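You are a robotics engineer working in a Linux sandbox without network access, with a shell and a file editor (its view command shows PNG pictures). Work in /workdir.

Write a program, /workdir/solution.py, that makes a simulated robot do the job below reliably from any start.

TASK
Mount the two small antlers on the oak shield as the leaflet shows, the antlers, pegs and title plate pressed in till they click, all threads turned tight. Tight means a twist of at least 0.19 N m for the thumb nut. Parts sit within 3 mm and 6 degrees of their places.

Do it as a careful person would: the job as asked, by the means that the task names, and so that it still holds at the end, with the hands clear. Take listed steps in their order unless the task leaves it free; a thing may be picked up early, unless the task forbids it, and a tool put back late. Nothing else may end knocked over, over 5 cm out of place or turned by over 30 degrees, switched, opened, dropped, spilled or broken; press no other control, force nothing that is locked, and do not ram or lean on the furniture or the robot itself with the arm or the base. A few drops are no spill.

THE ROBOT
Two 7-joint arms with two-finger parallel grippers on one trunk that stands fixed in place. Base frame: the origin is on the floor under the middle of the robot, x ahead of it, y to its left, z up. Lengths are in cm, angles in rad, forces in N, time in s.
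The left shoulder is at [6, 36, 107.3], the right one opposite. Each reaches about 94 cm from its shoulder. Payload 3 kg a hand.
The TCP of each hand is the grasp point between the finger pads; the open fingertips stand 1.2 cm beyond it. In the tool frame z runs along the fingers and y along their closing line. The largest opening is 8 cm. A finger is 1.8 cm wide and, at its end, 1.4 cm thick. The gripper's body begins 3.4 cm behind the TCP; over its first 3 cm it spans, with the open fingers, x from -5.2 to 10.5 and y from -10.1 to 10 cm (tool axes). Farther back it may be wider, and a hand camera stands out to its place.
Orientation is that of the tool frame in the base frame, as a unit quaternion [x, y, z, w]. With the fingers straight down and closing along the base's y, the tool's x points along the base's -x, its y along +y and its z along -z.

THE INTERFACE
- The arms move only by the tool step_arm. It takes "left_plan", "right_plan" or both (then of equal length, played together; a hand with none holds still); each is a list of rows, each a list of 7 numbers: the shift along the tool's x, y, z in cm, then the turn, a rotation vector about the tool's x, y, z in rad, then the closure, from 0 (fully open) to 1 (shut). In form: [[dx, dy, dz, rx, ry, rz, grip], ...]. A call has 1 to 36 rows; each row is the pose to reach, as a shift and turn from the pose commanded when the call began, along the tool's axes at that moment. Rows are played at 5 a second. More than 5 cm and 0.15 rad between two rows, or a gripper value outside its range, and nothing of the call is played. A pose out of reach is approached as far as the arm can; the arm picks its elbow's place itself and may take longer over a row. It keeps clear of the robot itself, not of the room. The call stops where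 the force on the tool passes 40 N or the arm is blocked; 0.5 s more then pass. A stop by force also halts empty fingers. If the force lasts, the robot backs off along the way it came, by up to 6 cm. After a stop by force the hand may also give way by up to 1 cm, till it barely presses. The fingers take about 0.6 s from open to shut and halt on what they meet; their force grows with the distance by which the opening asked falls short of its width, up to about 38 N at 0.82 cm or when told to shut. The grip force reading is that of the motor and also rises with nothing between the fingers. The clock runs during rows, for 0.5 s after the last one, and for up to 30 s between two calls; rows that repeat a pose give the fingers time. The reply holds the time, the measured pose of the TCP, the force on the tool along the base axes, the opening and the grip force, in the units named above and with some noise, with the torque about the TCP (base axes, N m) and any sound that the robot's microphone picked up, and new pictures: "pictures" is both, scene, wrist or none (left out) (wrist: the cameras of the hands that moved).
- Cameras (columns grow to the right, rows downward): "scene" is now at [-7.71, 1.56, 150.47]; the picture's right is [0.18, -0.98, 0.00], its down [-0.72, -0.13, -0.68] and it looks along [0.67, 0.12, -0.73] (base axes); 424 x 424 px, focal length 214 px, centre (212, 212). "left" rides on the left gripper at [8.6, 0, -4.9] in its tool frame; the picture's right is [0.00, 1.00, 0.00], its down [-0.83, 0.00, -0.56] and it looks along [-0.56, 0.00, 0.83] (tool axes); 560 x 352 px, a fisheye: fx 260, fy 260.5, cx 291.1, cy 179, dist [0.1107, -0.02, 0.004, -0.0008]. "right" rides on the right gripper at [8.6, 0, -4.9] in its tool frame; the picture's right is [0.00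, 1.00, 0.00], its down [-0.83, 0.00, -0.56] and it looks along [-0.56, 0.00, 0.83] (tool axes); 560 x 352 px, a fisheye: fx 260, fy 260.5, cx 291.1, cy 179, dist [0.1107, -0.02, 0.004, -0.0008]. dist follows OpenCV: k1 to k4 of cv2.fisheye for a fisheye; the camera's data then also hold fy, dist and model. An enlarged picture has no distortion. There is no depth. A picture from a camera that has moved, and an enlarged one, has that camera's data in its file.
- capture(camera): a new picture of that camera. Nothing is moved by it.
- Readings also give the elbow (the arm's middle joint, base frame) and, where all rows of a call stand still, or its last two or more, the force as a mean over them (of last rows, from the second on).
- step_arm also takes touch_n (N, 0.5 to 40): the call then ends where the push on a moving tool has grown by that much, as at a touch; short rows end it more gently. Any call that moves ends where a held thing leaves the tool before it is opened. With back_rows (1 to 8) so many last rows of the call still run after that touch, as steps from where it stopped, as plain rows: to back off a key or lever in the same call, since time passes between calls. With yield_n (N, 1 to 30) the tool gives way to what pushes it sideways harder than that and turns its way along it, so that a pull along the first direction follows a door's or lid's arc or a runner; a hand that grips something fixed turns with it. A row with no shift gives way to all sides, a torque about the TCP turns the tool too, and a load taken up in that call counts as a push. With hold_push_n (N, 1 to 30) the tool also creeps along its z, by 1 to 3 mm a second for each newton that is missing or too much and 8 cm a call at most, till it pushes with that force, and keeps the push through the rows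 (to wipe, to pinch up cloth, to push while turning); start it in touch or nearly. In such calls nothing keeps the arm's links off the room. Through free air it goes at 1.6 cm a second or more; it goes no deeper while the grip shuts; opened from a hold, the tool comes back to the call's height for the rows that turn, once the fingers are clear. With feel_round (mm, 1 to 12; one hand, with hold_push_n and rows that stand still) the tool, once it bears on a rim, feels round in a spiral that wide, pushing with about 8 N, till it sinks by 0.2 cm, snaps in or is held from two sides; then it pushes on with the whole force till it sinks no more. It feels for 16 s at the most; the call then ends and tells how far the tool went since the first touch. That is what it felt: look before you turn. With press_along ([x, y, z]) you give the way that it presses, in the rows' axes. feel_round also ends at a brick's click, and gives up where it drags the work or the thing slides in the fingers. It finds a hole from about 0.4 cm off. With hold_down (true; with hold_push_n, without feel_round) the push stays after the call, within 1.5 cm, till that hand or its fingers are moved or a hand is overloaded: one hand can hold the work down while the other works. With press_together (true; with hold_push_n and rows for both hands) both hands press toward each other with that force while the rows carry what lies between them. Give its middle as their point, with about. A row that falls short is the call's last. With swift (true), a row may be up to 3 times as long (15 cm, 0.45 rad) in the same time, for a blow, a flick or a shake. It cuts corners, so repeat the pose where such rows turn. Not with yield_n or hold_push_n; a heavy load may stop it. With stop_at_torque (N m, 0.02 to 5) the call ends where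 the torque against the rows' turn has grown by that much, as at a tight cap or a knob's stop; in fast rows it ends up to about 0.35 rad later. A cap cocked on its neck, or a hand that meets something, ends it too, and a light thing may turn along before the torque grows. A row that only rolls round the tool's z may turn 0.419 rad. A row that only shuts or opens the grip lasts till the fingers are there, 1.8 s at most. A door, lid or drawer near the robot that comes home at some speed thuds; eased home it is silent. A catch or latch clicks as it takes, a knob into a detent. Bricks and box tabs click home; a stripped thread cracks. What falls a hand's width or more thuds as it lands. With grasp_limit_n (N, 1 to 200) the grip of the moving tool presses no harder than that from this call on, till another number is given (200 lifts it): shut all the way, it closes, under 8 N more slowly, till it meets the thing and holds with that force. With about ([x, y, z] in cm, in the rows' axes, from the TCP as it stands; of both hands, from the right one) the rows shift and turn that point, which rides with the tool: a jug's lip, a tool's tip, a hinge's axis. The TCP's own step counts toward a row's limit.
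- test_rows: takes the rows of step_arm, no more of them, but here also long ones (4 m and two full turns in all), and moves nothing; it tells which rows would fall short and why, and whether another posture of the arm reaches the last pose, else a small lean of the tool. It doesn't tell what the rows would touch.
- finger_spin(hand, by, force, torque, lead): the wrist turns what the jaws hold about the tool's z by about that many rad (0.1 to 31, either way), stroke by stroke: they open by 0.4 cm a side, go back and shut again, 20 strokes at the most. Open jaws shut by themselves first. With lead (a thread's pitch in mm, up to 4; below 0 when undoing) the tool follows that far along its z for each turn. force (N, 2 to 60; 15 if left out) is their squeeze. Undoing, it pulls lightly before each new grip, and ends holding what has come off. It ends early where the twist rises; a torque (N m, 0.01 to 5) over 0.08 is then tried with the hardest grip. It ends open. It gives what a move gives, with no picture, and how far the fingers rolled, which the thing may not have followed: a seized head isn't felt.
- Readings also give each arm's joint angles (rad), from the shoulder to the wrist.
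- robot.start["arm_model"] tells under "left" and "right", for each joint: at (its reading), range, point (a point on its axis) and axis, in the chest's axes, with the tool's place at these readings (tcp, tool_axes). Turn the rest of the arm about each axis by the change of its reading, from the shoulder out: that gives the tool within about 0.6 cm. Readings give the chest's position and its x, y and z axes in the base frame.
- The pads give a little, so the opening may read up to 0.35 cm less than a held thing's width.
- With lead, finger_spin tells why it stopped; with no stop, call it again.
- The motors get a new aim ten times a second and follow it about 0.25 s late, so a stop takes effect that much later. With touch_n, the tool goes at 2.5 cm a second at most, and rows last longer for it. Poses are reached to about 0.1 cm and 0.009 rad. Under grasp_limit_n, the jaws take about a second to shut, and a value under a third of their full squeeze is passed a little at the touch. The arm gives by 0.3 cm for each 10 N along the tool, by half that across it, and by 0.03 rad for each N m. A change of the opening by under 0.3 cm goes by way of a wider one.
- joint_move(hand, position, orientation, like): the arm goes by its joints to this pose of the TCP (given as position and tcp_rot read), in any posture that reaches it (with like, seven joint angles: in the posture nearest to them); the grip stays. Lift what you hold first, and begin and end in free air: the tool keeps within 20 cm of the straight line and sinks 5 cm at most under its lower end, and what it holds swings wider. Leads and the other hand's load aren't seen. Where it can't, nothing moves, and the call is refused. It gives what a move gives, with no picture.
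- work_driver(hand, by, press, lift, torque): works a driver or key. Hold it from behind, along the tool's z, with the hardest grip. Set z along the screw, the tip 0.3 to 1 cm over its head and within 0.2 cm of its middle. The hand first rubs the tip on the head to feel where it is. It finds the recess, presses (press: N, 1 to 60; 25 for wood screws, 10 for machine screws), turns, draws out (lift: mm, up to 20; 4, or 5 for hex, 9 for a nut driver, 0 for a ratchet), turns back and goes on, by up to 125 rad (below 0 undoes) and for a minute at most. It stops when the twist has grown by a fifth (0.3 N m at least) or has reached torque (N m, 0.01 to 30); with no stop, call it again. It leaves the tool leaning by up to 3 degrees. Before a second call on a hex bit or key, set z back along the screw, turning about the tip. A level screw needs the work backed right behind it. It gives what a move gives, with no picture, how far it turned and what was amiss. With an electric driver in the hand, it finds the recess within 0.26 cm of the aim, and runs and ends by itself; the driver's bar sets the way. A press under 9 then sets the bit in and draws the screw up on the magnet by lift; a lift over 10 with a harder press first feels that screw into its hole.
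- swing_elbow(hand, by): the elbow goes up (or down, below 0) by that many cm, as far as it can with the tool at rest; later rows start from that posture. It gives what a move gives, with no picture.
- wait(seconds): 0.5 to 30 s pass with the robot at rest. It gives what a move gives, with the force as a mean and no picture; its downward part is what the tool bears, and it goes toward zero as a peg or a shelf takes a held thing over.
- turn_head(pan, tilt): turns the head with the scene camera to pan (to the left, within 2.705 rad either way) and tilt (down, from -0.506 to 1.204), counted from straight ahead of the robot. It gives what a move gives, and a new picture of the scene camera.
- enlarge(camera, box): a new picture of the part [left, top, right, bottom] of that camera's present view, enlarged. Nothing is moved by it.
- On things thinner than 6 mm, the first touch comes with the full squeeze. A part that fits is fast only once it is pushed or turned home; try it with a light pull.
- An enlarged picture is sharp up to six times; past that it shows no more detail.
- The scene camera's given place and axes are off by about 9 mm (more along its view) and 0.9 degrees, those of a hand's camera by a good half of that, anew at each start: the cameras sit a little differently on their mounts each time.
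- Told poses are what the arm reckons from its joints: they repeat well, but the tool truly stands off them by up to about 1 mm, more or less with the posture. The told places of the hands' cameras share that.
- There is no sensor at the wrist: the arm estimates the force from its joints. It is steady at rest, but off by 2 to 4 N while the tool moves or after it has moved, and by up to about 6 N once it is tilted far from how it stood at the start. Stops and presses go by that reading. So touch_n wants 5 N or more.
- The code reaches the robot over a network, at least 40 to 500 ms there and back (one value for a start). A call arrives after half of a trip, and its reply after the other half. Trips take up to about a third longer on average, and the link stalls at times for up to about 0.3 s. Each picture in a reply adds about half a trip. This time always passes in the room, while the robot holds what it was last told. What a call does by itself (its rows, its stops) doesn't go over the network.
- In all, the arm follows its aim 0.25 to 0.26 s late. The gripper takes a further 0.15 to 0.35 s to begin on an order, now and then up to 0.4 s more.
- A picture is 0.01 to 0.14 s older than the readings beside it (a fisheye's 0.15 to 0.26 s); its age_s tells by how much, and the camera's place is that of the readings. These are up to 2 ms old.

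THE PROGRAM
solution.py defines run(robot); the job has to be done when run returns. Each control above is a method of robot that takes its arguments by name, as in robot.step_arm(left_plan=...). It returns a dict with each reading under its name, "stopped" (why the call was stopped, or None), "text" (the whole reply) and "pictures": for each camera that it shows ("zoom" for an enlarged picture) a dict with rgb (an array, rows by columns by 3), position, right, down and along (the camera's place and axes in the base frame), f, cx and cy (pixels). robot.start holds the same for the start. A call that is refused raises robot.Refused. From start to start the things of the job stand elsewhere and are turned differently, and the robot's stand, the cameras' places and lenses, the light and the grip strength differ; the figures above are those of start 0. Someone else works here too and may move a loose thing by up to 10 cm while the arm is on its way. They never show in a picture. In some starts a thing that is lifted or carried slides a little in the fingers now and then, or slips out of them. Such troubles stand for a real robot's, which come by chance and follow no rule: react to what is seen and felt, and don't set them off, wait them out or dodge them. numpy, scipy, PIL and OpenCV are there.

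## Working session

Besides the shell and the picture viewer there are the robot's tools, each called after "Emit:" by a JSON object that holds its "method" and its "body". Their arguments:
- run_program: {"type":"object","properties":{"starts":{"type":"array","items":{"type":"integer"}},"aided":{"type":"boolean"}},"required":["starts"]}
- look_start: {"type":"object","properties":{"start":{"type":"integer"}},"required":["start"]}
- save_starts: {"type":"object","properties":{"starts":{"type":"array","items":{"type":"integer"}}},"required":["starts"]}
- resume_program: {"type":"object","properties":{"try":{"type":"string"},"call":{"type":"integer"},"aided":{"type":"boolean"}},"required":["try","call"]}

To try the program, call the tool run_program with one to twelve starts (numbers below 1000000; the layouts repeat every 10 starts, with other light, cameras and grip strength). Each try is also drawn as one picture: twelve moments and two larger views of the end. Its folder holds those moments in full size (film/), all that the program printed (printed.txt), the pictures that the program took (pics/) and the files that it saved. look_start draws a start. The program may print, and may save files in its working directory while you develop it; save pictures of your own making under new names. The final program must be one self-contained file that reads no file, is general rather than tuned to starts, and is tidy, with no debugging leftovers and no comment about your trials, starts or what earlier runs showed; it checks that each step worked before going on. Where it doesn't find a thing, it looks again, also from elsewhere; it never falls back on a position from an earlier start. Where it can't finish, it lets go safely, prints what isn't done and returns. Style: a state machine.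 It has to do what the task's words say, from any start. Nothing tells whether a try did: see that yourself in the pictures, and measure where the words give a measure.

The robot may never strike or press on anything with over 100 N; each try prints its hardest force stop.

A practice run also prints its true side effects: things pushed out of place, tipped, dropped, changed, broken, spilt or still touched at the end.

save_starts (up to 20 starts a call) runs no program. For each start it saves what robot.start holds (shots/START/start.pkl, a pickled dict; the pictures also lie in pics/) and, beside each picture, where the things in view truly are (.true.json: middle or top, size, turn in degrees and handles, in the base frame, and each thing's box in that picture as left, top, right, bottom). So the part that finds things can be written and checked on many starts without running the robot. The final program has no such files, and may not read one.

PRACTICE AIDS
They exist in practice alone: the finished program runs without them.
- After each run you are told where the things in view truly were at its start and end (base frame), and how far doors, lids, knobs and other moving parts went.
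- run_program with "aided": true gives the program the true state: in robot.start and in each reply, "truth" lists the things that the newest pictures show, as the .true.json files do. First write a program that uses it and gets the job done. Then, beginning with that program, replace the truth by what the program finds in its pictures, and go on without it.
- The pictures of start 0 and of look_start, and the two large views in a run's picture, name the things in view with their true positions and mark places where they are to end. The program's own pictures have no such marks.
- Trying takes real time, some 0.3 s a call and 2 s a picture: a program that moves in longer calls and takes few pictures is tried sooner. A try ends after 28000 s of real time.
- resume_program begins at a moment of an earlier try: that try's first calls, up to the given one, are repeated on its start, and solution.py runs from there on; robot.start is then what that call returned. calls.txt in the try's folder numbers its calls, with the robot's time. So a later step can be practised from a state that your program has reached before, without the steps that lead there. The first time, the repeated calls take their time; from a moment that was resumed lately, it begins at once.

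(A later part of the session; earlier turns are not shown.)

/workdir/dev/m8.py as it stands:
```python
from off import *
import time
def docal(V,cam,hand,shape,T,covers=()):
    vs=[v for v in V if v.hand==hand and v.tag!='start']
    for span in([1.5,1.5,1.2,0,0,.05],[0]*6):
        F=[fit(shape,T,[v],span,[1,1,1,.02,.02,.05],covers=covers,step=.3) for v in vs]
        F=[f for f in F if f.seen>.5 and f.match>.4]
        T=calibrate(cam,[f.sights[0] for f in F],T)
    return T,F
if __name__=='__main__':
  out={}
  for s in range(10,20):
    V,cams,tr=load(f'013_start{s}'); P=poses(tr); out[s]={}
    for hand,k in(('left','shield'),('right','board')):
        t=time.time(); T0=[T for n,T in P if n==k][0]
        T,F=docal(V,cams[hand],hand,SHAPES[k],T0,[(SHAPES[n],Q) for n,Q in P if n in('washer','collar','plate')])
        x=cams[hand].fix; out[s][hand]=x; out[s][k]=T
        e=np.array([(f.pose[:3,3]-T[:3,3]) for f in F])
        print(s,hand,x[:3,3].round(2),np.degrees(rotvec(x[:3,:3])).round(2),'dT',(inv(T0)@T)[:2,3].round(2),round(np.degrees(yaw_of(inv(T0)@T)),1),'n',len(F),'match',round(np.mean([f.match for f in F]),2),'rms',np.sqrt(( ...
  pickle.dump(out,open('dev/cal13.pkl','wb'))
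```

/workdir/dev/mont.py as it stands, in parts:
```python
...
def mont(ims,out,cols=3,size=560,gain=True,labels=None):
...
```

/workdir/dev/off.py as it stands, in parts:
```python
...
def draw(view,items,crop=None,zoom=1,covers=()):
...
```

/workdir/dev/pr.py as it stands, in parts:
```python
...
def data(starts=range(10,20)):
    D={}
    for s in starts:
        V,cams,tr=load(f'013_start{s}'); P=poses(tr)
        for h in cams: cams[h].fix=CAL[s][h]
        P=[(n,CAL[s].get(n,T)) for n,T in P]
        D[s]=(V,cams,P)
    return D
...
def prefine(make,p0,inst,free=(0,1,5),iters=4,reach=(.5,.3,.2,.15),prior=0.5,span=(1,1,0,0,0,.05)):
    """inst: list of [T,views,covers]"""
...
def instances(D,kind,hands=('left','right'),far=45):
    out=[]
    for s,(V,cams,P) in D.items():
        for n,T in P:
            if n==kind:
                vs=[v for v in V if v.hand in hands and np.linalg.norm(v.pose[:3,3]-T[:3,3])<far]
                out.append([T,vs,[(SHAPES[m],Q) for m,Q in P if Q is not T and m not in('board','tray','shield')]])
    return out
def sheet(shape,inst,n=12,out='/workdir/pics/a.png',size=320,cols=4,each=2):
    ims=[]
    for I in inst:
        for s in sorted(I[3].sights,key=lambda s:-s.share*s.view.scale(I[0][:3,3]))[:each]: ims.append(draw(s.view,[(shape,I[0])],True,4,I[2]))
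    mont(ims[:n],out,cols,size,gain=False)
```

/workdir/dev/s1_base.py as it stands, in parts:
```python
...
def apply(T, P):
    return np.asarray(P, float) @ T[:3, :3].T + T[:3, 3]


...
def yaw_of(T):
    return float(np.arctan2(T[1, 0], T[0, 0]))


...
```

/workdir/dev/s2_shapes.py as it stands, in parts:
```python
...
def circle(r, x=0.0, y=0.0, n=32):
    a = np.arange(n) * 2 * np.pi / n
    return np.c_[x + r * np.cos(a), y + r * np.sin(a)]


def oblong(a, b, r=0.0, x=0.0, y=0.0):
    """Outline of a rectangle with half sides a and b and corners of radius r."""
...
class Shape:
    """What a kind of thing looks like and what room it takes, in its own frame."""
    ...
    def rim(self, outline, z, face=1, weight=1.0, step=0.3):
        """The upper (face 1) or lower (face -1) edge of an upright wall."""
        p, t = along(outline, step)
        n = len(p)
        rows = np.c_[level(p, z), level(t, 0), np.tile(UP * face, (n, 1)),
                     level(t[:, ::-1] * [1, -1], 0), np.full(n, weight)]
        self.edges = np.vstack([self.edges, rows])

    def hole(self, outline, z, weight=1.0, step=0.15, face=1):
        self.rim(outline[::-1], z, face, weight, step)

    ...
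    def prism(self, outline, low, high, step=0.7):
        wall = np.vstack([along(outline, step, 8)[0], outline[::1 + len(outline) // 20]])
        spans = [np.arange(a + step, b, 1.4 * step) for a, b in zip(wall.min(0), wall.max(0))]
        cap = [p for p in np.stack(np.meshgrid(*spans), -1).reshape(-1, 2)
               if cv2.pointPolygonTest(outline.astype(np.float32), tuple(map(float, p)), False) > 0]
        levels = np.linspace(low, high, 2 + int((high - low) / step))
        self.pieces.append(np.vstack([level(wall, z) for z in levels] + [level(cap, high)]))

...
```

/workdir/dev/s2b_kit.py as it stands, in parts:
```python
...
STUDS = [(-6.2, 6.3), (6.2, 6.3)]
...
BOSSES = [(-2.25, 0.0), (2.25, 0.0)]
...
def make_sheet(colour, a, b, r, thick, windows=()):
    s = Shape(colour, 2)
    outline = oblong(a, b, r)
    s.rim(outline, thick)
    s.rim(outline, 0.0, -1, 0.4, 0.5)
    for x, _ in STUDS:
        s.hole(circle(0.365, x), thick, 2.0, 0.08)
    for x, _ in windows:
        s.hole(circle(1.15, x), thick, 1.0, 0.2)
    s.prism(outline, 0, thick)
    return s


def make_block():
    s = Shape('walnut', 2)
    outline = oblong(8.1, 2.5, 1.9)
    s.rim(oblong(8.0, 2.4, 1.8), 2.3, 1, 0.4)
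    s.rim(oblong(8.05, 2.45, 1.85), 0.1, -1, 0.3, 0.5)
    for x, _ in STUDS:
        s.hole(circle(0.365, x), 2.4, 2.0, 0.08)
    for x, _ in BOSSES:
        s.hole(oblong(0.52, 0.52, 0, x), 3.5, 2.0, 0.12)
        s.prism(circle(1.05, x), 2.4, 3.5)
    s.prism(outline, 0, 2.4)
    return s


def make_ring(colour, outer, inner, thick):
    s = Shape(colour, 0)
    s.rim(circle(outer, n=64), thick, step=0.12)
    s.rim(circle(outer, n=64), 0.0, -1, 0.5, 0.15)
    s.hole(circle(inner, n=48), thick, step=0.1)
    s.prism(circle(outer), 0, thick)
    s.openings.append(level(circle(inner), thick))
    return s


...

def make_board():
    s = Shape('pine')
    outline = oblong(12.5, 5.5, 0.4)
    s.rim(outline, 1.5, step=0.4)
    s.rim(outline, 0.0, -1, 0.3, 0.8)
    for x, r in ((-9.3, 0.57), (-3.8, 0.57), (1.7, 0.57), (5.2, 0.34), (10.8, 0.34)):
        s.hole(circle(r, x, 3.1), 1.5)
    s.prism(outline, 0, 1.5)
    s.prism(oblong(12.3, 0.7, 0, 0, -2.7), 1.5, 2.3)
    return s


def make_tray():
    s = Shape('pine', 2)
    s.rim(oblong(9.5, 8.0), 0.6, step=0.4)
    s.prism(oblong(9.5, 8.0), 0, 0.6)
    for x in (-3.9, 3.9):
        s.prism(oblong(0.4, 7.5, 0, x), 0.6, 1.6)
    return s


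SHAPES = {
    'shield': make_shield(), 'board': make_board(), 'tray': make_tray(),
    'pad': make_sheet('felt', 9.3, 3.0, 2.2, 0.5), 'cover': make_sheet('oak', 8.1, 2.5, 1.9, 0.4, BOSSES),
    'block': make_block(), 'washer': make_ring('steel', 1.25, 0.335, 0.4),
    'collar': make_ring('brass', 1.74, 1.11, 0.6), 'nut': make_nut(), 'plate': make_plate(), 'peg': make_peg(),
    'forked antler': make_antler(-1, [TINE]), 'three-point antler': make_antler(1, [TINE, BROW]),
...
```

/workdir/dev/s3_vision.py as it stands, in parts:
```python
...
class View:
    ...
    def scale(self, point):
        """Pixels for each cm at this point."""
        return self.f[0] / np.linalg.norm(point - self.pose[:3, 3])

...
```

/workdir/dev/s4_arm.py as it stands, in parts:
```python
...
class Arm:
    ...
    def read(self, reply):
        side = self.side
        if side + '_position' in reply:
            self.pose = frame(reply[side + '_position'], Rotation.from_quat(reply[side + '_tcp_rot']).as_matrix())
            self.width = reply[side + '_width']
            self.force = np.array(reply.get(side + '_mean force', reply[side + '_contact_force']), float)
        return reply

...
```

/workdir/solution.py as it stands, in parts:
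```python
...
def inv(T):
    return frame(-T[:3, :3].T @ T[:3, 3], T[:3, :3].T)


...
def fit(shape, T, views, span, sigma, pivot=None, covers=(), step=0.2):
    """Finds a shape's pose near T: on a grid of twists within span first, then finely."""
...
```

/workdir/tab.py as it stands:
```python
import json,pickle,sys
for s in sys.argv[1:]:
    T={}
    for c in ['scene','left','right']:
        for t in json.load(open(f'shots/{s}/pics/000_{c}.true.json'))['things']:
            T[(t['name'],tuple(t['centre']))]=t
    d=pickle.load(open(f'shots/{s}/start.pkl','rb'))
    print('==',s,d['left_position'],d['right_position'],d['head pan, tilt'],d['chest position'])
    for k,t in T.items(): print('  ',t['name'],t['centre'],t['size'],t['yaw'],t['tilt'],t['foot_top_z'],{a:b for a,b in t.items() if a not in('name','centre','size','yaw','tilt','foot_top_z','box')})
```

View /workdir/pics/a.png

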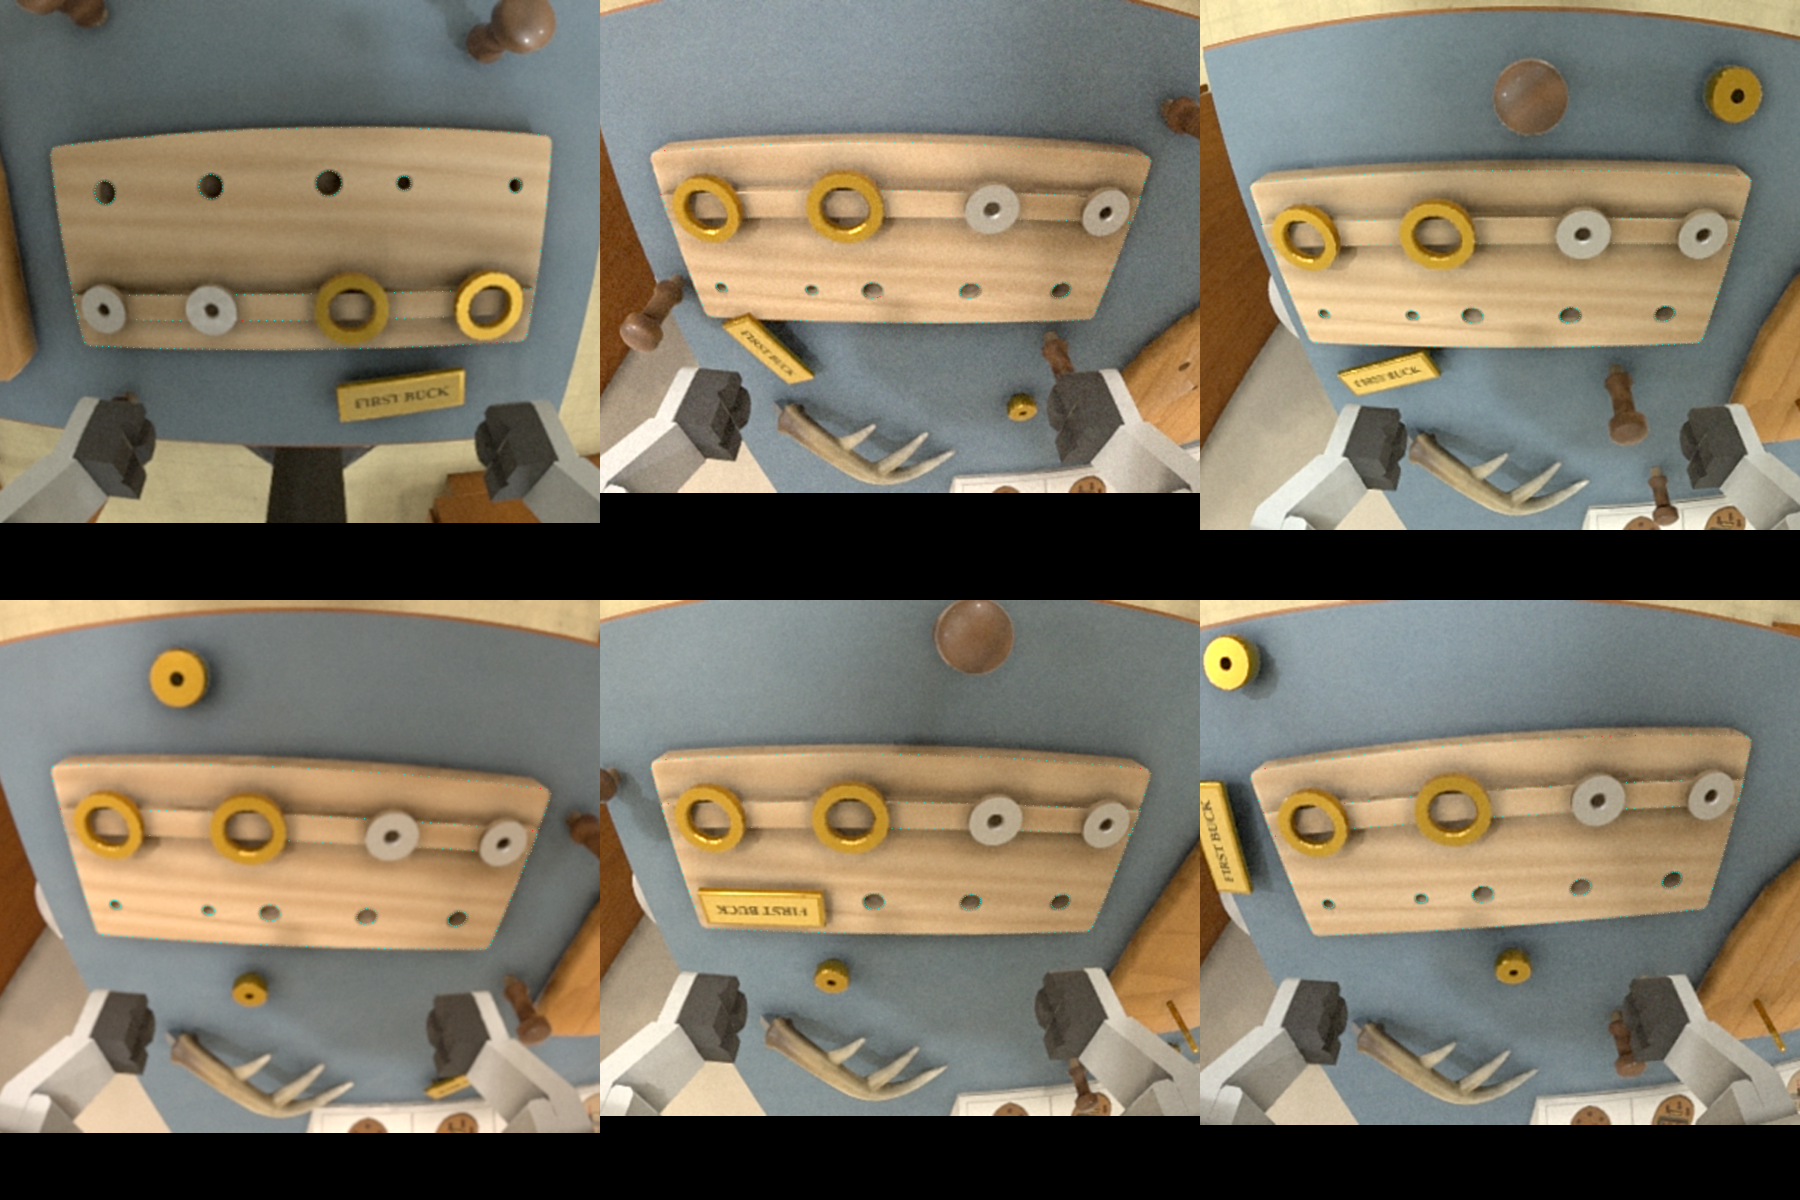

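```bash
cd /workdir/dev; python3 ../tab.py 4 | grep -E "plate|peg"; for s in 0 1 2 3 4 5 6 7 8 9; do python3 ../tab.py $s | grep -E "plate|peg|nut" | awk '{printf "%s|", $0}' | sed -E 's/ +/ /g; s/\[[0-9.]+, [0-9.]+, [0-9.]+\] (-?[0-9.]+ [0-9]+ \[)/\1/g; s/\{\}//g; s/hanging|thumb|title//g'; echo; done
python3 - <<'EOF'
import re
s=open('s2b_kit.py').read()
a=s.index('def make_board'); b=s.index('def make_tray')
s=s[:a]+'''def make_board():
    s = Shape('pine')
    outline = oblong(12.5, 5.5, 0.4)
    s.rim(outline, 1.6, step=0.4)
    s.rim(outline, 0.0, -1, 0.3, 0.8)
    for x, r in ((-9.5, 0.57), (-4.0, 0.57), (1.5, 0.57), (5.0, 0.33), (10.6, 0.33)):
        s.hole(circle(r, x, 3.0), 1.6)
    s.prism(outline, 0, 1.6)
    s.prism(oblong(12.0, 0.7, 0, 0, -2.8), 1.6, 2.3)
    return s


'''+s[b:]
open('s2b_kit.py','w').write(s)
EOF
python3 m8.py
cat > p2.py <<'EOF'
from pr import *
D=data(range(10,20))
def tray(p):
    s = Shape('pine', 2)
    s.rim(oblong(p[0], p[1]), p[2], step=0.4)
    for x in (-p[3],p[3]): s.rim(oblong(p[4],p[5],0,x),p[6],1,1,.3)
    s.prism(oblong(p[0], p[1]), 0, 0.6)
    return s
I=instances(D,'tray',('left',),50)
p=prefine(tray,[9.5,8,.6,3.9,.4,7.5,1.6],I,reach=(.8,.5,.3,.2))
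for (s,(V,c,P)),i in zip(D.items(),I): print(s,[apply(inv(i[0]),T[:3,3]).round(2) for n,T in P if n in('pad','cover')], i[0][:2,3].round(1),np.degrees(yaw_of(i[0])).round(1))
sheet(tray(p),I,6,size=600,cols=3,each=1)
EOF
time python3 p2.py
```

```text
10 left [ 0.18 -0.18 -0.34] [ 0.3  -0.62 -0.97] dT [0.06 0.02] -0.1 n 7 match 0.98 rms [0.025 0.036 0.035] 0.8
10 right [0.08 0.1  1.23] [ 0.36  0.1  -0.3 ] dT [ 0.08 -0.03] -0.2 n 5 match 0.98 rms [0.014 0.049 0.032] 0.5
11 left [-0.3   0.25 -0.17] [ 0.33 -0.11 -0.03] dT [-0.   -0.12] -0.3 n 7 match 0.97 rms [0.027 0.031 0.028] 0.7
11 right [0.   0.24 1.06] [ 0.15  0.32 -0.47] dT [-0.06  0.03] 0.1 n 5 match 0.98 rms [0.028 0.025 0.052] 0.4
12 left [-0.48  0.26 -0.07] [ 0.37 -0.02  0.15] dT [-0.03 -0.1 ] -0.0 n 7 match 0.99 rms [0.016 0.029 0.04 ] 0.7
12 right [-0.44 -0.49 -0.56] [-0.    0.24 -0.28] dT [0.05 0.05] -0.2 n 5 match 0.98 rms [0.015 0.019 0.045] 0.4
13 left [-0.1   0.11 -1.01] [ 0.31 -0.17 -0.41] dT [-0.09 -0.15] 0.1 n 7 match 0.99 rms [0.03  0.026 0.038] 0.7
13 right [ 0.26 -0.14 -0.77] [ 0.2  -0.24 -0.01] dT [-0.01  0.15] -0.1 n 5 match 0.98 rms [0.025 0.022 0.041] 0.4
14 left [-0.02  0.96  0.02] [-0.2  -0.22 -0.07] dT [-0.02 -0.07] 0.2 n 7 match 0.98 rms [0.009 0.025 0.025] 0.8
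14 right [-0.13  0.32  0.21] [-0.04 -0.18  0.22] dT [-0.18 -0.08] 0.1 n 5 match 0.98 rms [0.025 0.036 0.026] 0.3
15 left [-0.21  0.37 -0.45] [-0.24  0.69 -0.25] dT [ 0.01 -0.08] -0.1 n 7 match 0.98 rms [0.015 0.023 0.04 ] 0.7
15 right [-0.12  0.28 -0.55] [ 0.33 -0.15  0.47] dT [ 0.01 -0.  ] 0.0 n 5 match 0.98 rms [0.011 0.011 0.019] 0.4
16 left [ 0.06 -0.26 -0.7 ] [ 0.21 -0.74  0.23] dT [ 0.07 -0.02] 0.5 n 7 match 0.99 rms [0.021 0.025 0.037] 0.7
16 right [-0.62 -0.22 -1.51] [ 0.64 -0.46 -0.13] dT [ 0.06 -0.06] -0.1 n 5 match 0.97 rms [0.009 0.016 0.029] 0.5
17 left [ 0.36 -0.02 -0.24] [ 0.27  0.08 -0.19] dT [-0.08 -0.12] 0.3 n 7 match 0.98 rms [0.024 0.034 0.044] 0.7
17 right [ 0.2  -0.29  0.64] [ 0.1  -0.05  0.04] dT [0.   0.05] -0.0 n 5 match 0.97 rms [0.021 0.026 0.034] 0.5
18 left [ 0.28  0.15 -0.51] [ 0.07 -0.04 -0.03] dT [ 0.13 -0.11] 0.5 n 7 match 0.97 rms [0.02  0.031 0.039] 0.7
18 right [-0.3   0.37  1.2 ] [ 0.28 -0.3  -0.36] dT [-0.02 -0.05] -0.0 n 5 match 0.98 rms [0.009 0.037 0.031] 0.5
19 left [0.54 0.02 0.38] [-0.17 -0.18  0.01] dT [0.02 0.03] -0.2 n 7 match 0.98 rms [0.013 0.035 0.039] 0.8
19 right [ 0.04  0.01 -0.05] [0.29 0.17 0.44] dT [ 0.02 -0.05] -0.0 n 5 match 0.98 rms [0.011 0.01  0.027] 0.4
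match 0.746
0 [9.59 7.76 0.45 4.08 0.41 7.53 1.63]
match 0.821
1 [9.58 7.58 0.42 4.09 0.41 7.7  1.64]
match 0.864
2 [9.57 7.56 0.41 4.08 0.41 7.76 1.64]
match 0.858
3 [9.57 7.56 0.41 4.08 0.41 7.78 1.64]
sd [0.017 0.013 0.018 0.015 0.015 0.033 0.021]
10 [array([-0.37, -4.36,  1.55]), array([-0.37,  4.67,  1.6 ])] [66.1 57.9] -94.5
11 [array([-0.44, -4.33,  1.55]), array([-0.4 ,  4.58,  1.6 ])] [65.4 41.1] -87.2
12 [array([-0.47, -4.34,  1.55]), array([-0.5 ,  4.67,  1.6 ])] [66.7 56.3] -93.3
13 [array([-0.35, -4.29,  1.55]), array([-0.25,  4.72,  1.6 ])] [64.4 55.6] -80.4
14 [array([-0.48, -4.38,  1.55]), array([-0.42,  4.62,  1.6 ])] [63. 48.] -89.6
15 [array([-0.44, -4.27,  1.55]), array([-0.48,  4.73,  1.6 ])] [65.4 40.7] -89.0
16 [array([-0.48, -4.41,  1.55]), array([-0.49,  4.59,  1.6 ])] [64.  48.1] -89.4
17 [array([-0.37, -4.4 ,  1.55]), array([-0.28,  4.61,  1.6 ])] [64.1 44. ] -86.3
18 [array([-0.49, -4.31,  1.55]), array([-0.51,  4.69,  1.6 ])] [62.7 46.3] -90.8
19 [array([-0.39, -4.33,  1.55]), array([-0.45,  4.7 ,  1.6 ])] [64.6 51.8] -85.9Traceback (most recent call last):
  File "/workdir/dev/../tab.py", line 5, in <module>
    for t in json.load(open(f'shots/{s}/pics/000_{c}.true.json'))['things']:
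                       ~~~~^^^^^^^^^^^^^^^^^^^^^^^^^^^^^^^^^^^^^
FileNotFoundError: [Errno 2] No such file or directory: 'shots/4/pics/000_scene.true.json'
Traceback (most recent call last):
  File "/workdir/dev/../tab.py", line 5, in <module>
    for t in json.load(open(f'shots/{s}/pics/000_{c}.true.json'))['things']:
                       ~~~~^^^^^^^^^^^^^^^^^^^^^^^^^^^^^^^^^^^^^
FileNotFoundError: [Errno 2] No such file or directory: 'shots/0/pics/000_scene.true.json'
Traceback (most recent call last):
  File "/workdir/dev/../tab.py", line 5, in <module>
    for t in json.load(open(f'shots/{s}/pics/000_{c}.true.json'))['things']:
                       ~~~~^^^^^^^^^^^^^^^^^^^^^^^^^^^^^^^^^^^^^
FileNotFoundError: [Errno 2] No such file or directory: 'shots/1/pics/000_scene.true.json'
Traceback (most recent call last):
  File "/workdir/dev/../tab.py", line 5, in <module>
    for t in json.load(open(f'shots/{s}/pics/000_{c}.true.json'))['things']:
                       ~~~~^^^^^^^^^^^^^^^^^^^^^^^^^^^^^^^^^^^^^
FileNotFoundError: [Errno 2] No such file or directory: 'shots/2/pics/000_scene.true.json'
Traceback (most recent call last):
  File "/workdir/dev/../tab.py", line 5, in <module>
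    for t in json.load(open(f'shots/{s}/pics/000_{c}.true.json'))['things']:
                       ~~~~^^^^^^^^^^^^^^^^^^^^^^^^^^^^^^^^^^^^^
FileNotFoundError: [Errno 2] No such file or directory: 'shots/3/pics/000_scene.true.json'
Traceback (most recent call last):
  File "/workdir/dev/../tab.py", line 5, in <module>
    for t in json.load(open(f'shots/{s}/pics/000_{c}.true.json'))['things']:
                       ~~~~^^^^^^^^^^^^^^^^^^^^^^^^^^^^^^^^^^^^^
FileNotFoundError: [Errno 2] No such file or directory: 'shots/4/pics/000_scene.true.json'
Traceback (most recent call last):
  File "/workdir/dev/../tab.py", line 5, in <module>
    for t in json.load(open(f'shots/{s}/pics/000_{c}.true.json'))['things']:
                       ~~~~^^^^^^^^^^^^^^^^^^^^^^^^^^^^^^^^^^^^^
FileNotFoundError: [Errno 2] No such file or directory: 'shots/5/pics/000_scene.true.json'
Traceback (most recent call last):
  File "/workdir/dev/../tab.py", line 5, in <module>
    for t in json.load(open(f'shots/{s}/pics/000_{c}.true.json'))['things']:
                       ~~~~^^^^^^^^^^^^^^^^^^^^^^^^^^^^^^^^^^^^^
FileNotFoundError: [Errno 2] No such file or directory: 'shots/6/pics/000_scene.true.json'
Traceback (most recent call last):
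  File "/workdir/dev/../tab.py", line 5, in <module>
    for t in json.load(open(f'shots/{s}/pics/000_{c}.true.json'))['things']:
                       ~~~~^^^^^^^^^^^^^^^^^^^^^^^^^^^^^^^^^^^^^
FileNotFoundError: [Errno 2] No such file or directory: 'shots/7/pics/000_scene.true.json'
Traceback (most recent call last):
  File "/workdir/dev/../tab.py", line 5, in <module>
    for t in json.load(open(f'shots/{s}/pics/000_{c}.true.json'))['things']:
                       ~~~~^^^^^^^^^^^^^^^^^^^^^^^^^^^^^^^^^^^^^
FileNotFoundError: [Errno 2] No such file or directory: 'shots/8/pics/000_scene.true.json'
Traceback (most recent call last):
  File "/workdir/dev/../tab.py", line 5, in <module>
    for t in json.load(open(f'shots/{s}/pics/000_{c}.true.json'))['things']:
                       ~~~~^^^^^^^^^^^^^^^^^^^^^^^^^^^^^^^^^^^^^
FileNotFoundError: [Errno 2] No such file or directory: 'shots/9/pics/000_scene.true.json'
Traceback (most recent call last):
  File "/workdir/dev/m8.py", line 20, in <module>
    pickle.dump(out,open('dev/cal13.pkl','wb'))
                    ~~~~^^^^^^^^^^^^^^^^^^^^^^
FileNotFoundError: [Errno 2] No such file or directory: 'dev/cal13.pkl'

real	0m6.300s
user	0m6.253s
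sys	0m0.653s
```

View /workdir/pics/a.png

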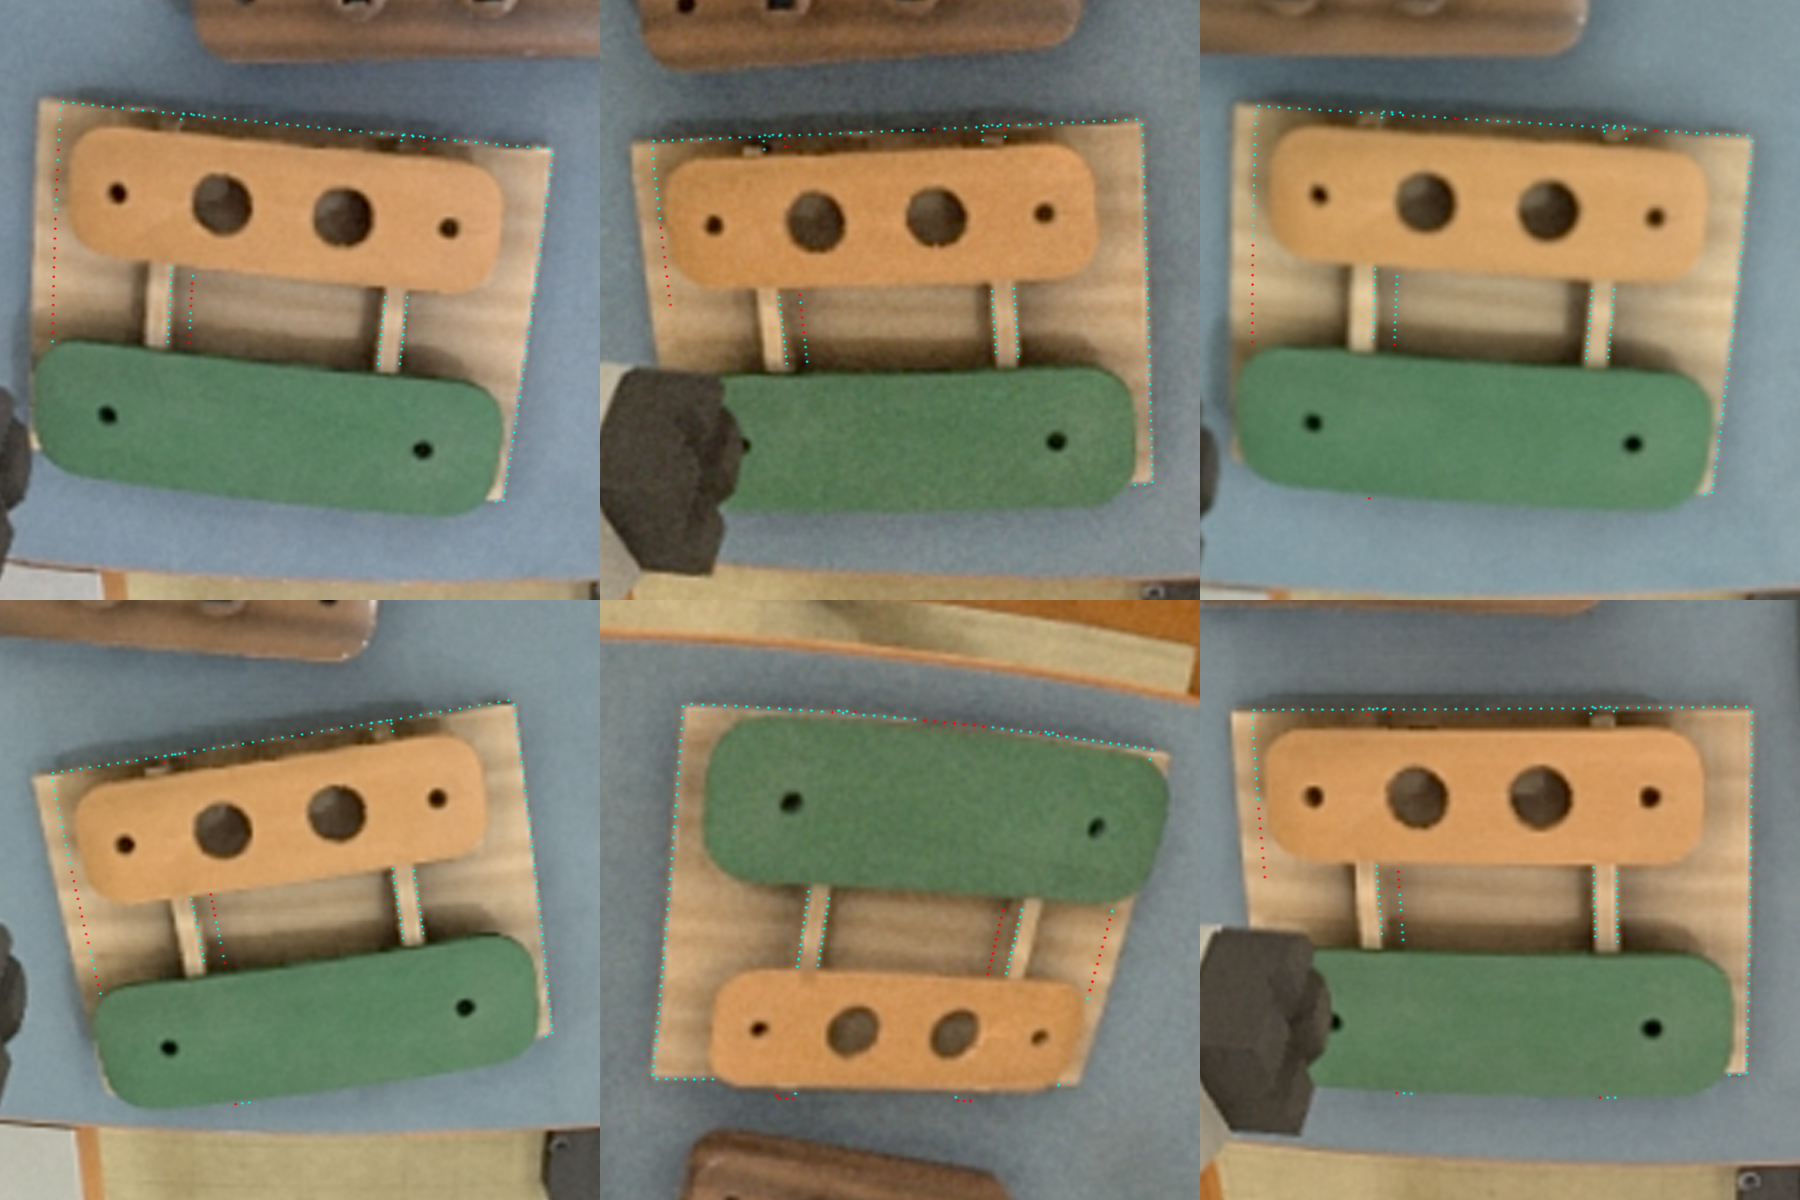

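```bash
cd /workdir; python3 dev/m8.py >/dev/null; for s in 0 1 2 3 4 5 6 7 8 9; do python3 tab.py $s | grep -E "plate|peg|nut" | awk '{printf "%s|", $0}' | sed -E 's/ +/ /g; s/\[[0-9.]+, [0-9.]+, [0-9.]+\] (-?[0-9.]+ [0-9]+) \[([0-9.]+), [0-9.]+\]/\1 \2/g; s/\{\}//g; s/hanging|thumb|title//g; s/, 7[0-9.]+\]/]/g'; echo; done
cd dev
python3 - <<'EOF'
s=open('s2b_kit.py').read()
a=s.index('def make_tray'); b=s.index('SHAPES = {')
s=s[:a]+'''def make_tray():
    s = Shape('pine', 2)
    s.rim(oblong(10.0, 7.5), 0.4, step=0.4)
    s.prism(oblong(10.0, 7.5), 0, 0.4)
    for x in (-4.5, 4.5):
        s.rim(oblong(0.4, 7.5, 0, x), 1.6, 1, 0.5)
        s.prism(oblong(0.4, 7.5, 0, x), 0.4, 1.6)
    return s


'''+s[b:]
open('s2b_kit.py','w').write(s)
EOF
cat > p3.py <<'EOF'
from pr import *
D=data(range(10,20))
def sh(p,win=()):
    s = Shape('felt', 2)
    outline = oblong(p[0], p[1], p[2])
    s.rim(outline, p[3])
    for x in (-p[4],p[4]): s.hole(circle(p[5], x,p[6]), p[3], 2.0, 0.08)
    for x in win: s.hole(circle(p[8], x*p[7]), p[3], 1.0, 0.2)
    s.prism(outline, 0, .5)
    return s
I=instances(D,'pad',('left',),40); prefine(sh,[9.3,3,2.2,.5,6.2,.365,0],I)
I=instances(D,'cover',('left',),40); prefine(lambda p:sh(p,(-1,1)),[8.1,2.5,1.9,.4,6.2,.365,0,2.25,1.15],I)
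def block(p):
    s = Shape('walnut', 2)
    s.rim(oblong(p[0], p[1], p[2]), p[3], 1, 0.4)
    s.rim(oblong(p[0], p[1], p[2]), p[4], -1, 0.3, 0.5)
    for x in (-1,1):
        s.hole(circle(p[5], x*6.2), p[6], 2.0, 0.08)
        s.hole(oblong(p[7], p[7], 0, x*p[8]), p[9], 2.0, 0.12)
    s.prism(oblong(8.1,2.5,1.9), 0, 2.4)
    return s
I=instances(D,'block',('left',),40); p=prefine(block,[8.05,2.45,1.85,2.3,.1,.365,2.4,.52,2.25,3.5],I)
sheet(block(p),I,12,size=450,cols=4,each=2)
EOF
time python3 p3.py
```

```text
 walnut block [78.9, 53.0] -88.0 0 74.0 |  nut [86.4, 33.6] 99.0 0 74.0 |  nut [89.4, 14.2] -11.0 0 74.0 |  plate [58.5, -7.2] -83.0 0 74.0 |  peg [79.0, 8.7] -63.0 0 74.0 |  peg [56.9, 9.5] -14.0 0 74.0 |  peg [76.8, -10.3] -6.0 0 74.0 |
 walnut block [78.4, 42.3] -86.0 0 74.0 |  nut [63.9, 24.2] 166.0 0 74.0 |  nut [82.3, -2.2] 9.0 0 74.0 |  plate [74.4, -21.2] 26.0 4 73.9 |  peg [58.1, 1.2] -157.0 0 74.0 |  peg [69.6, -27.2] -122.0 0 74.0 |  peg [74.4, -1.8] 162.0 0 74.0 |
 walnut block [79.4, 61.0] 90.0 0 74.0 |  nut [54.8, 28.0] -35.0 0 74.0 |  nut [56.3, 6.1] -26.0 0 74.0 |  plate [74.0, -12.3] 111.0 0 74.0 |  peg [56.3, -2.8] -50.0 0 74.0 |  peg [90.2, 9.6] 150.0 0 74.0 |  peg [74.7, 3.2] 133.0 0 74.0 |
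 walnut block [78.2, 61.0] 86.0 0 74.0 |  nut [75.9, -5.6] -81.0 0 74.0 |  nut [56.0, -7.3] 151.0 0 74.0 |  plate [90.2, 13.7] -47.0 0 74.0 |  peg [62.9, 13.7] -108.0 0 74.0 |  peg [55.4, 23.3] 119.0 0 74.0 |  peg [76.4, 13.9] 106.0 0 74.0 |
 walnut block [76.7, 48.4] -99.0 0 74.0 |  nut [93.3, 24.7] -96.0 0 74.0 |  nut [76.3, -11.5] -134.0 0 74.0 |  plate [68.9, -14.6] -91.0 0 74.8 |  peg [92.8, 12.1] -25.0 0 74.0 |  peg [55.4, -4.8] 154.0 0 74.0 |  peg [61.4, -22.8] -119.0 0 74.0 |
 walnut block [79.4, 44.5] -92.0 0 74.0 |  nut [55.2, -23.7] 144.0 0 74.0 |  nut [74.8, -10.3] 87.0 0 74.0 |  plate [64.3, -27.1] 175.0 0 74.0 |  peg [57.2, 22.2] -20.0 0 74.0 |  peg [78.1, 0.3] 86.0 0 74.0 |  peg [82.5, -1.0] -85.0 0 74.0 |
 walnut block [77.0, 51.2] -93.0 0 74.0 |  nut [90.8, 25.2] 147.0 0 74.0 |  nut [76.3, 2.6] -160.0 0 74.0 |  plate [68.9, -15.3] -90.0 0 74.8 |  peg [56.8, -12.9] -85.0 0 74.0 |  peg [57.6, -20.9] 7.0 0 74.0 |  peg [76.3, -13.4] -139.0 0 74.0 |
 walnut block [77.5, 42.3] -92.0 0 74.0 |  nut [87.8, 9.6] -72.0 0 74.0 |  nut [78.0, 1.1] -161.0 0 74.0 |  plate [75.8, -24.1] 103.0 0 74.0 |  peg [57.5, -23.2] 19.0 0 74.0 |  peg [86.2, -1.8] -68.0 0 74.0 |  peg [62.9, -26.6] 103.0 0 74.0 |
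 walnut block [77.0, 42.3] -86.0 0 74.0 |  nut [57.3, -9.1] 109.0 0 74.0 |  nut [74.8, -25.0] -145.0 0 74.0 |  plate [75.0, -7.3] 98.0 0 74.0 |  peg [58.3, 3.8] 95.0 0 74.0 |  peg [56.7, -25.3] -63.0 0 74.0 |  peg [85.3, 0.3] -96.0 0 74.0 |
 walnut block [77.9, 48.6] -95.0 0 74.0 |  nut [61.3, 20.6] -47.0 0 74.0 |  nut [74.9, -20.7] 110.0 0 74.0 |  plate [56.5, -2.3] 58.0 0 74.0 |  peg [75.7, -12.7] -30.0 0 74.0 |  peg [56.3, 26.4] -69.0 0 74.0 |  peg [57.8, 13.3] -48.0 0 74.0 |
match 0.966
0 [ 9.33  2.99  2.08  0.55  6.2   0.34 -0.02]
match 0.973
1 [ 9.33  2.99  2.07  0.55  6.2   0.34 -0.02]
match 0.974
2 [ 9.33  2.99  2.07  0.55  6.2   0.34 -0.02]
match 0.974
3 [ 9.32  2.99  2.06  0.55  6.2   0.34 -0.02]
sd [0.031 0.011 0.086 0.018 0.016 0.011 0.018]
match 0.977
0 [ 8.11  2.49  1.67  0.42  6.19  0.34 -0.02  2.25  1.12]
match 0.985
1 [ 8.11  2.49  1.65  0.41  6.19  0.34 -0.02  2.25  1.12]
match 0.985
2 [ 8.11  2.49  1.65  0.41  6.19  0.34 -0.02  2.25  1.12]
match 0.984
3 [ 8.11  2.49  1.66  0.41  6.19  0.34 -0.02  2.25  1.12]
sd [0.025 0.009 0.068 0.011 0.012 0.008 0.013 0.015 0.01 ]
match 0.97
0 [8.08 2.48 1.67 2.42 0.28 0.33 2.49 0.51 2.25 3.63]
match 0.989
1 [8.08 2.48 1.66 2.42 0.28 0.33 2.48 0.51 2.25 3.63]
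match 0.989
2 [8.08 2.48 1.66 2.43 0.28 0.33 2.49 0.51 2.25 3.63]
match 0.989
3 [8.08 2.48 1.66 2.43 0.28 0.33 2.49 0.51 2.25 3.63]
sd [0.036 0.013 0.101 0.03  0.061 0.008 0.016 0.007 0.011 0.014]
real	0m8.050s
user	0m8.824s
sys	0m0.765s
```

View /workdir/pics/a.png

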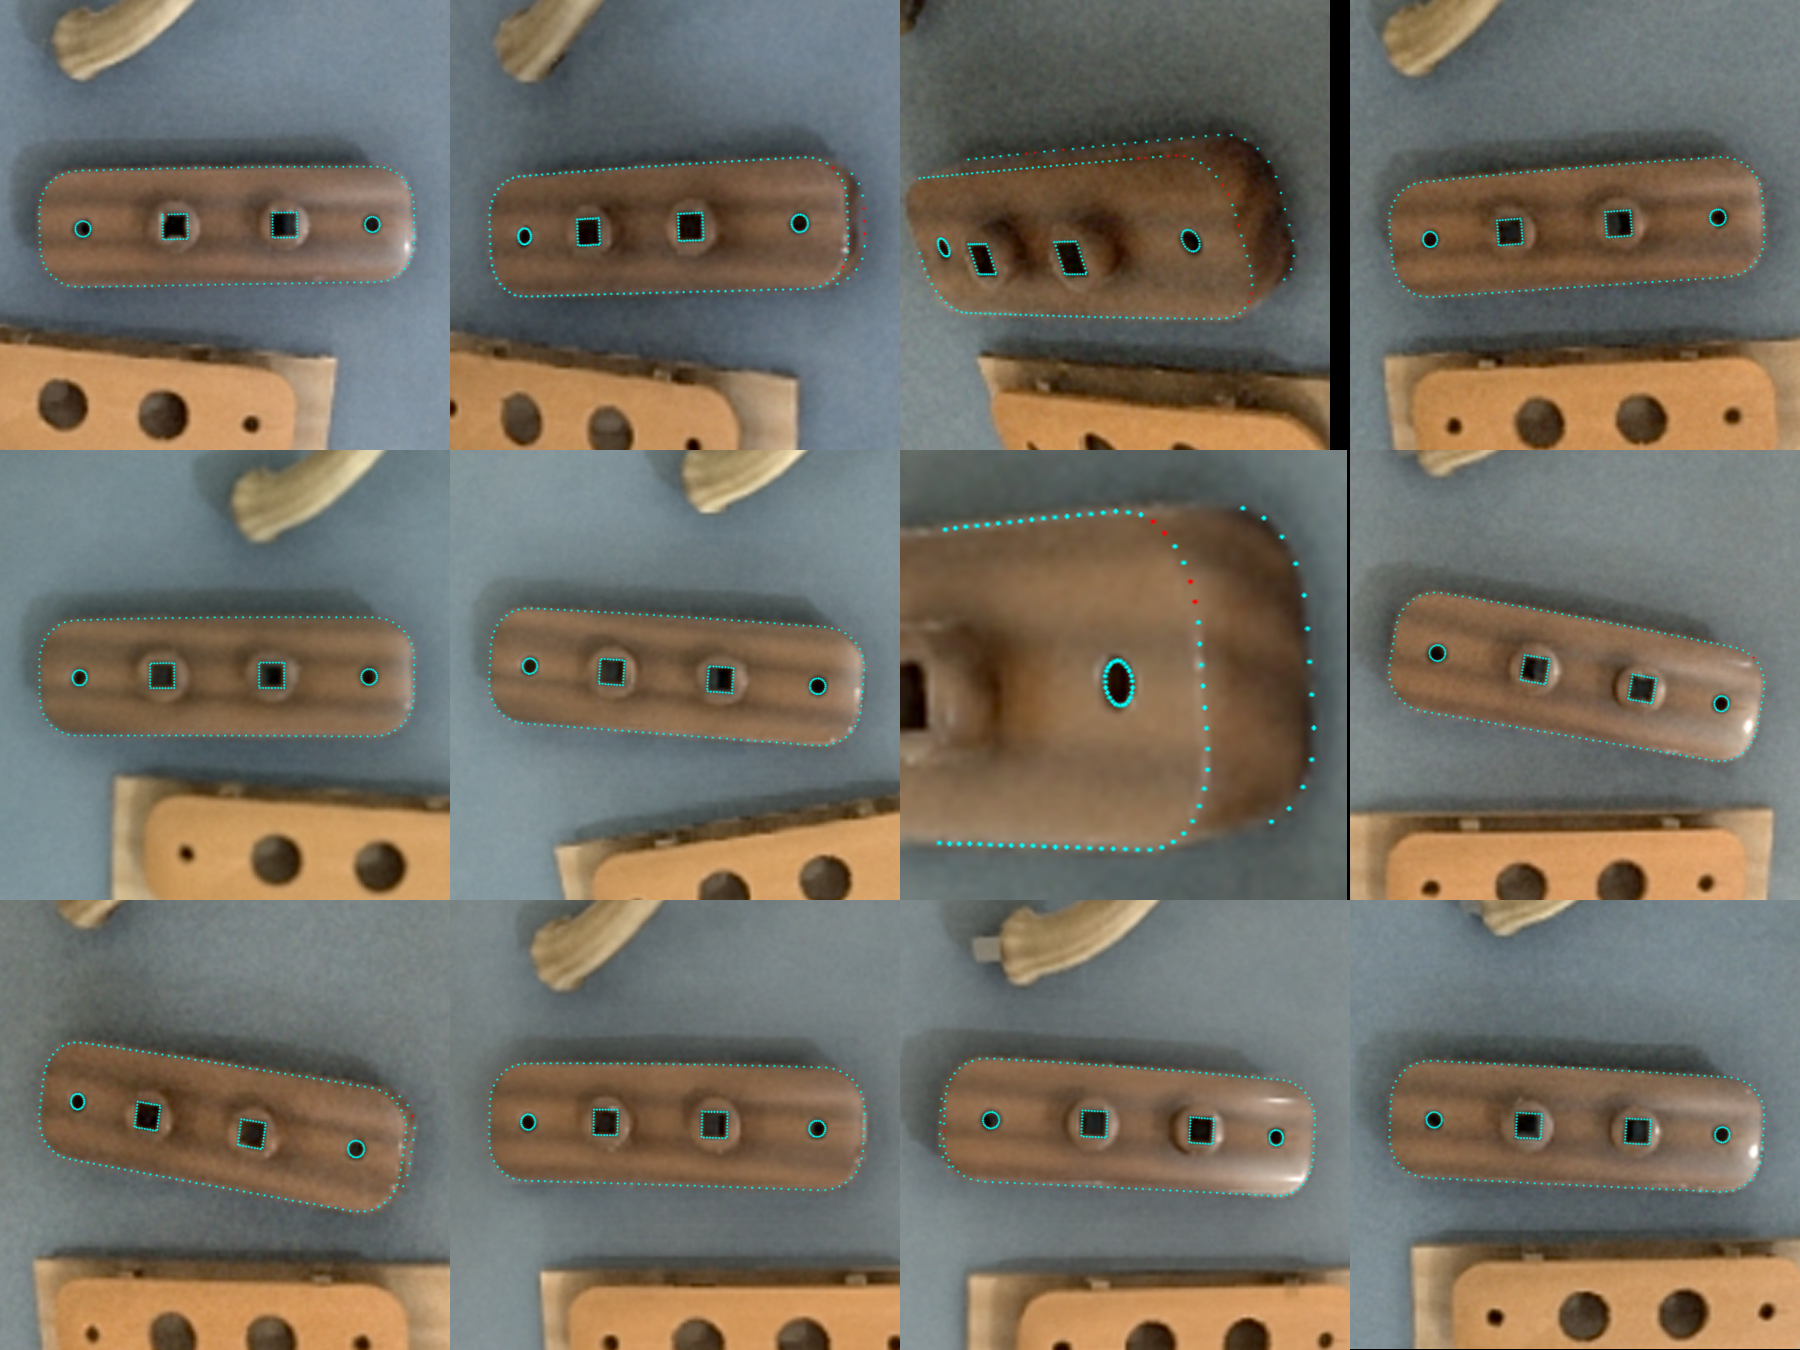

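```bash
cd /workdir/dev
python3 - <<'EOF'
s=open('s2b_kit.py').read()
a=s.index('def make_block'); b=s.index('def make_ring')
s=s[:a]+'''def make_block():
    s = Shape('walnut', 2)
    outline = oblong(8.08, 2.48, 1.65)
    s.rim(outline, 2.36, 1, 0.6)
    s.rim(outline, 0.15, -1, 0.3, 0.5)
    for x, _ in STUDS:
        s.hole(circle(0.35, x), 2.4, 2.0, 0.08)
    for x, _ in BOSSES:
        s.hole(oblong(0.52, 0.52, 0, x), 3.55, 2.0, 0.12)
        s.prism(circle(1.05, x), 2.4, 3.55)
    s.prism(outline, 0, 2.4)
    return s


'''+s[b:]
s=s.replace("make_sheet('felt', 9.3, 3.0, 2.2, 0.5)","make_sheet('felt', 9.3, 3.0, 2.05, 0.5)").replace("8.1, 2.5, 1.9, 0.4, BOSSES","8.1, 2.5, 1.65, 0.4, BOSSES").replace("circle(0.365, x), thick","circle(0.355, x), thick").replace("circle(1.15, x)","circle(1.13, x)")
open('s2b_kit.py','w').write(s)
EOF
cat > p4.py <<'EOF'
from pr import *
D=data(range(10,20))
ims=[]
def add(shape,I,n):
    S=sorted([(s,i) for i in I for s in i[3].sights if s.share>.8],key=lambda a:-a[0].view.scale(a[1][0][:3,3]))
    for s,i in S[:3*n:3]: ims.append(draw(s.view,[(shape,i[0])],True,6,i[2]))
def ring(p): 
    s = Shape('', 0)
    s.rim(circle(p[0], n=64), p[2], step=0.12)
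    s.rim(circle(p[0], n=64), p[3], -1, 0.5, 0.15)
    s.hole(circle(p[1], n=48), p[2], step=0.1)
    s.prism(circle(p[0]), 0, p[2])
    return s
for k,p0 in(('washer',[1.25,.335,.4,0]),('collar',[1.74,1.11,.6,0]),('nut',[1.2,.325,1.6,.55])):
    I=instances(D,k,far=30); p=prefine(ring,p0,I,(0,1),span=(.5,.5,0,0,0,0),reach=(.2,.15,.1,.1)); add(ring(p),I,4)
def plate(p):
    s = Shape('brass')
    s.rim(oblong(p[0], p[1]), p[2], step=0.15)
    s.rim(oblong(p[0], p[1]), p[3], -1, 0.6, 0.2)
    s.prism(oblong(3.6, 1.2), 1.2, 1.7)
    return s
I=instances(D,'plate',far=32); p=prefine(plate,[3.57,1.17,1.67,1.23],I,(0,1,3,5),span=(.5,.5,0,0,0,.05),reach=(.2,.15,.1,.1)); add(plate(p),I,4)
I=instances(D,'peg',far=32)
for i in I: i.append(fit(SHAPES['peg'],i[0],i[1],[.5,.5,0,0,0,0],[1,1,0,0,0,0],covers=i[2])); i[0]=i[3].pose
print('peg',np.mean([i[3].match for i in I]))
add(SHAPES['peg'],I,12)
mont(ims,'/workdir/pics/a.png',7,270,gain=False)
EOF
time python3 p4.py
```

```text
match 0.898
0 [1.25 0.33 0.43 0.23]
match 0.938
1 [1.26 0.33 0.43 0.43]
match 0.968
2 [1.26 0.33 0.43 0.44]
match 0.97
3 [1.26 0.33 0.43 0.44]
sd [0.004 0.009 0.008 0.021]
match 0.952
0 [1.74 1.12 0.6  0.14]
match 0.956
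1 [1.74 1.12 0.6  0.14]
match 0.956
2 [1.74 1.12 0.6  0.13]
match 0.956
3 [1.74 1.12 0.6  0.13]
sd [0.003 0.004 0.007 0.031]
match 0.963
0 [1.17 0.28 1.63 0.64]
match 0.97
1 [1.17 0.28 1.63 0.65]
match 0.969
2 [1.17 0.28 1.63 0.64]
match 0.969
3 [1.17 0.28 1.63 0.64]
sd [0.006 0.011 0.016 0.036]
match 0.887
0 [3.58 1.18 1.73 1.7 ]
match 0.987
1 [3.59 1.18 1.73 1.72]
match 0.988
2 [3.59 1.18 1.73 1.72]
match 0.988
3 [3.59 1.18 1.73 1.72]
sd [0.011 0.006 0.014 0.028]
peg 0.8639721557943748
real	0m14.381s
user	0m14.857s
sys	0m1.544s
```

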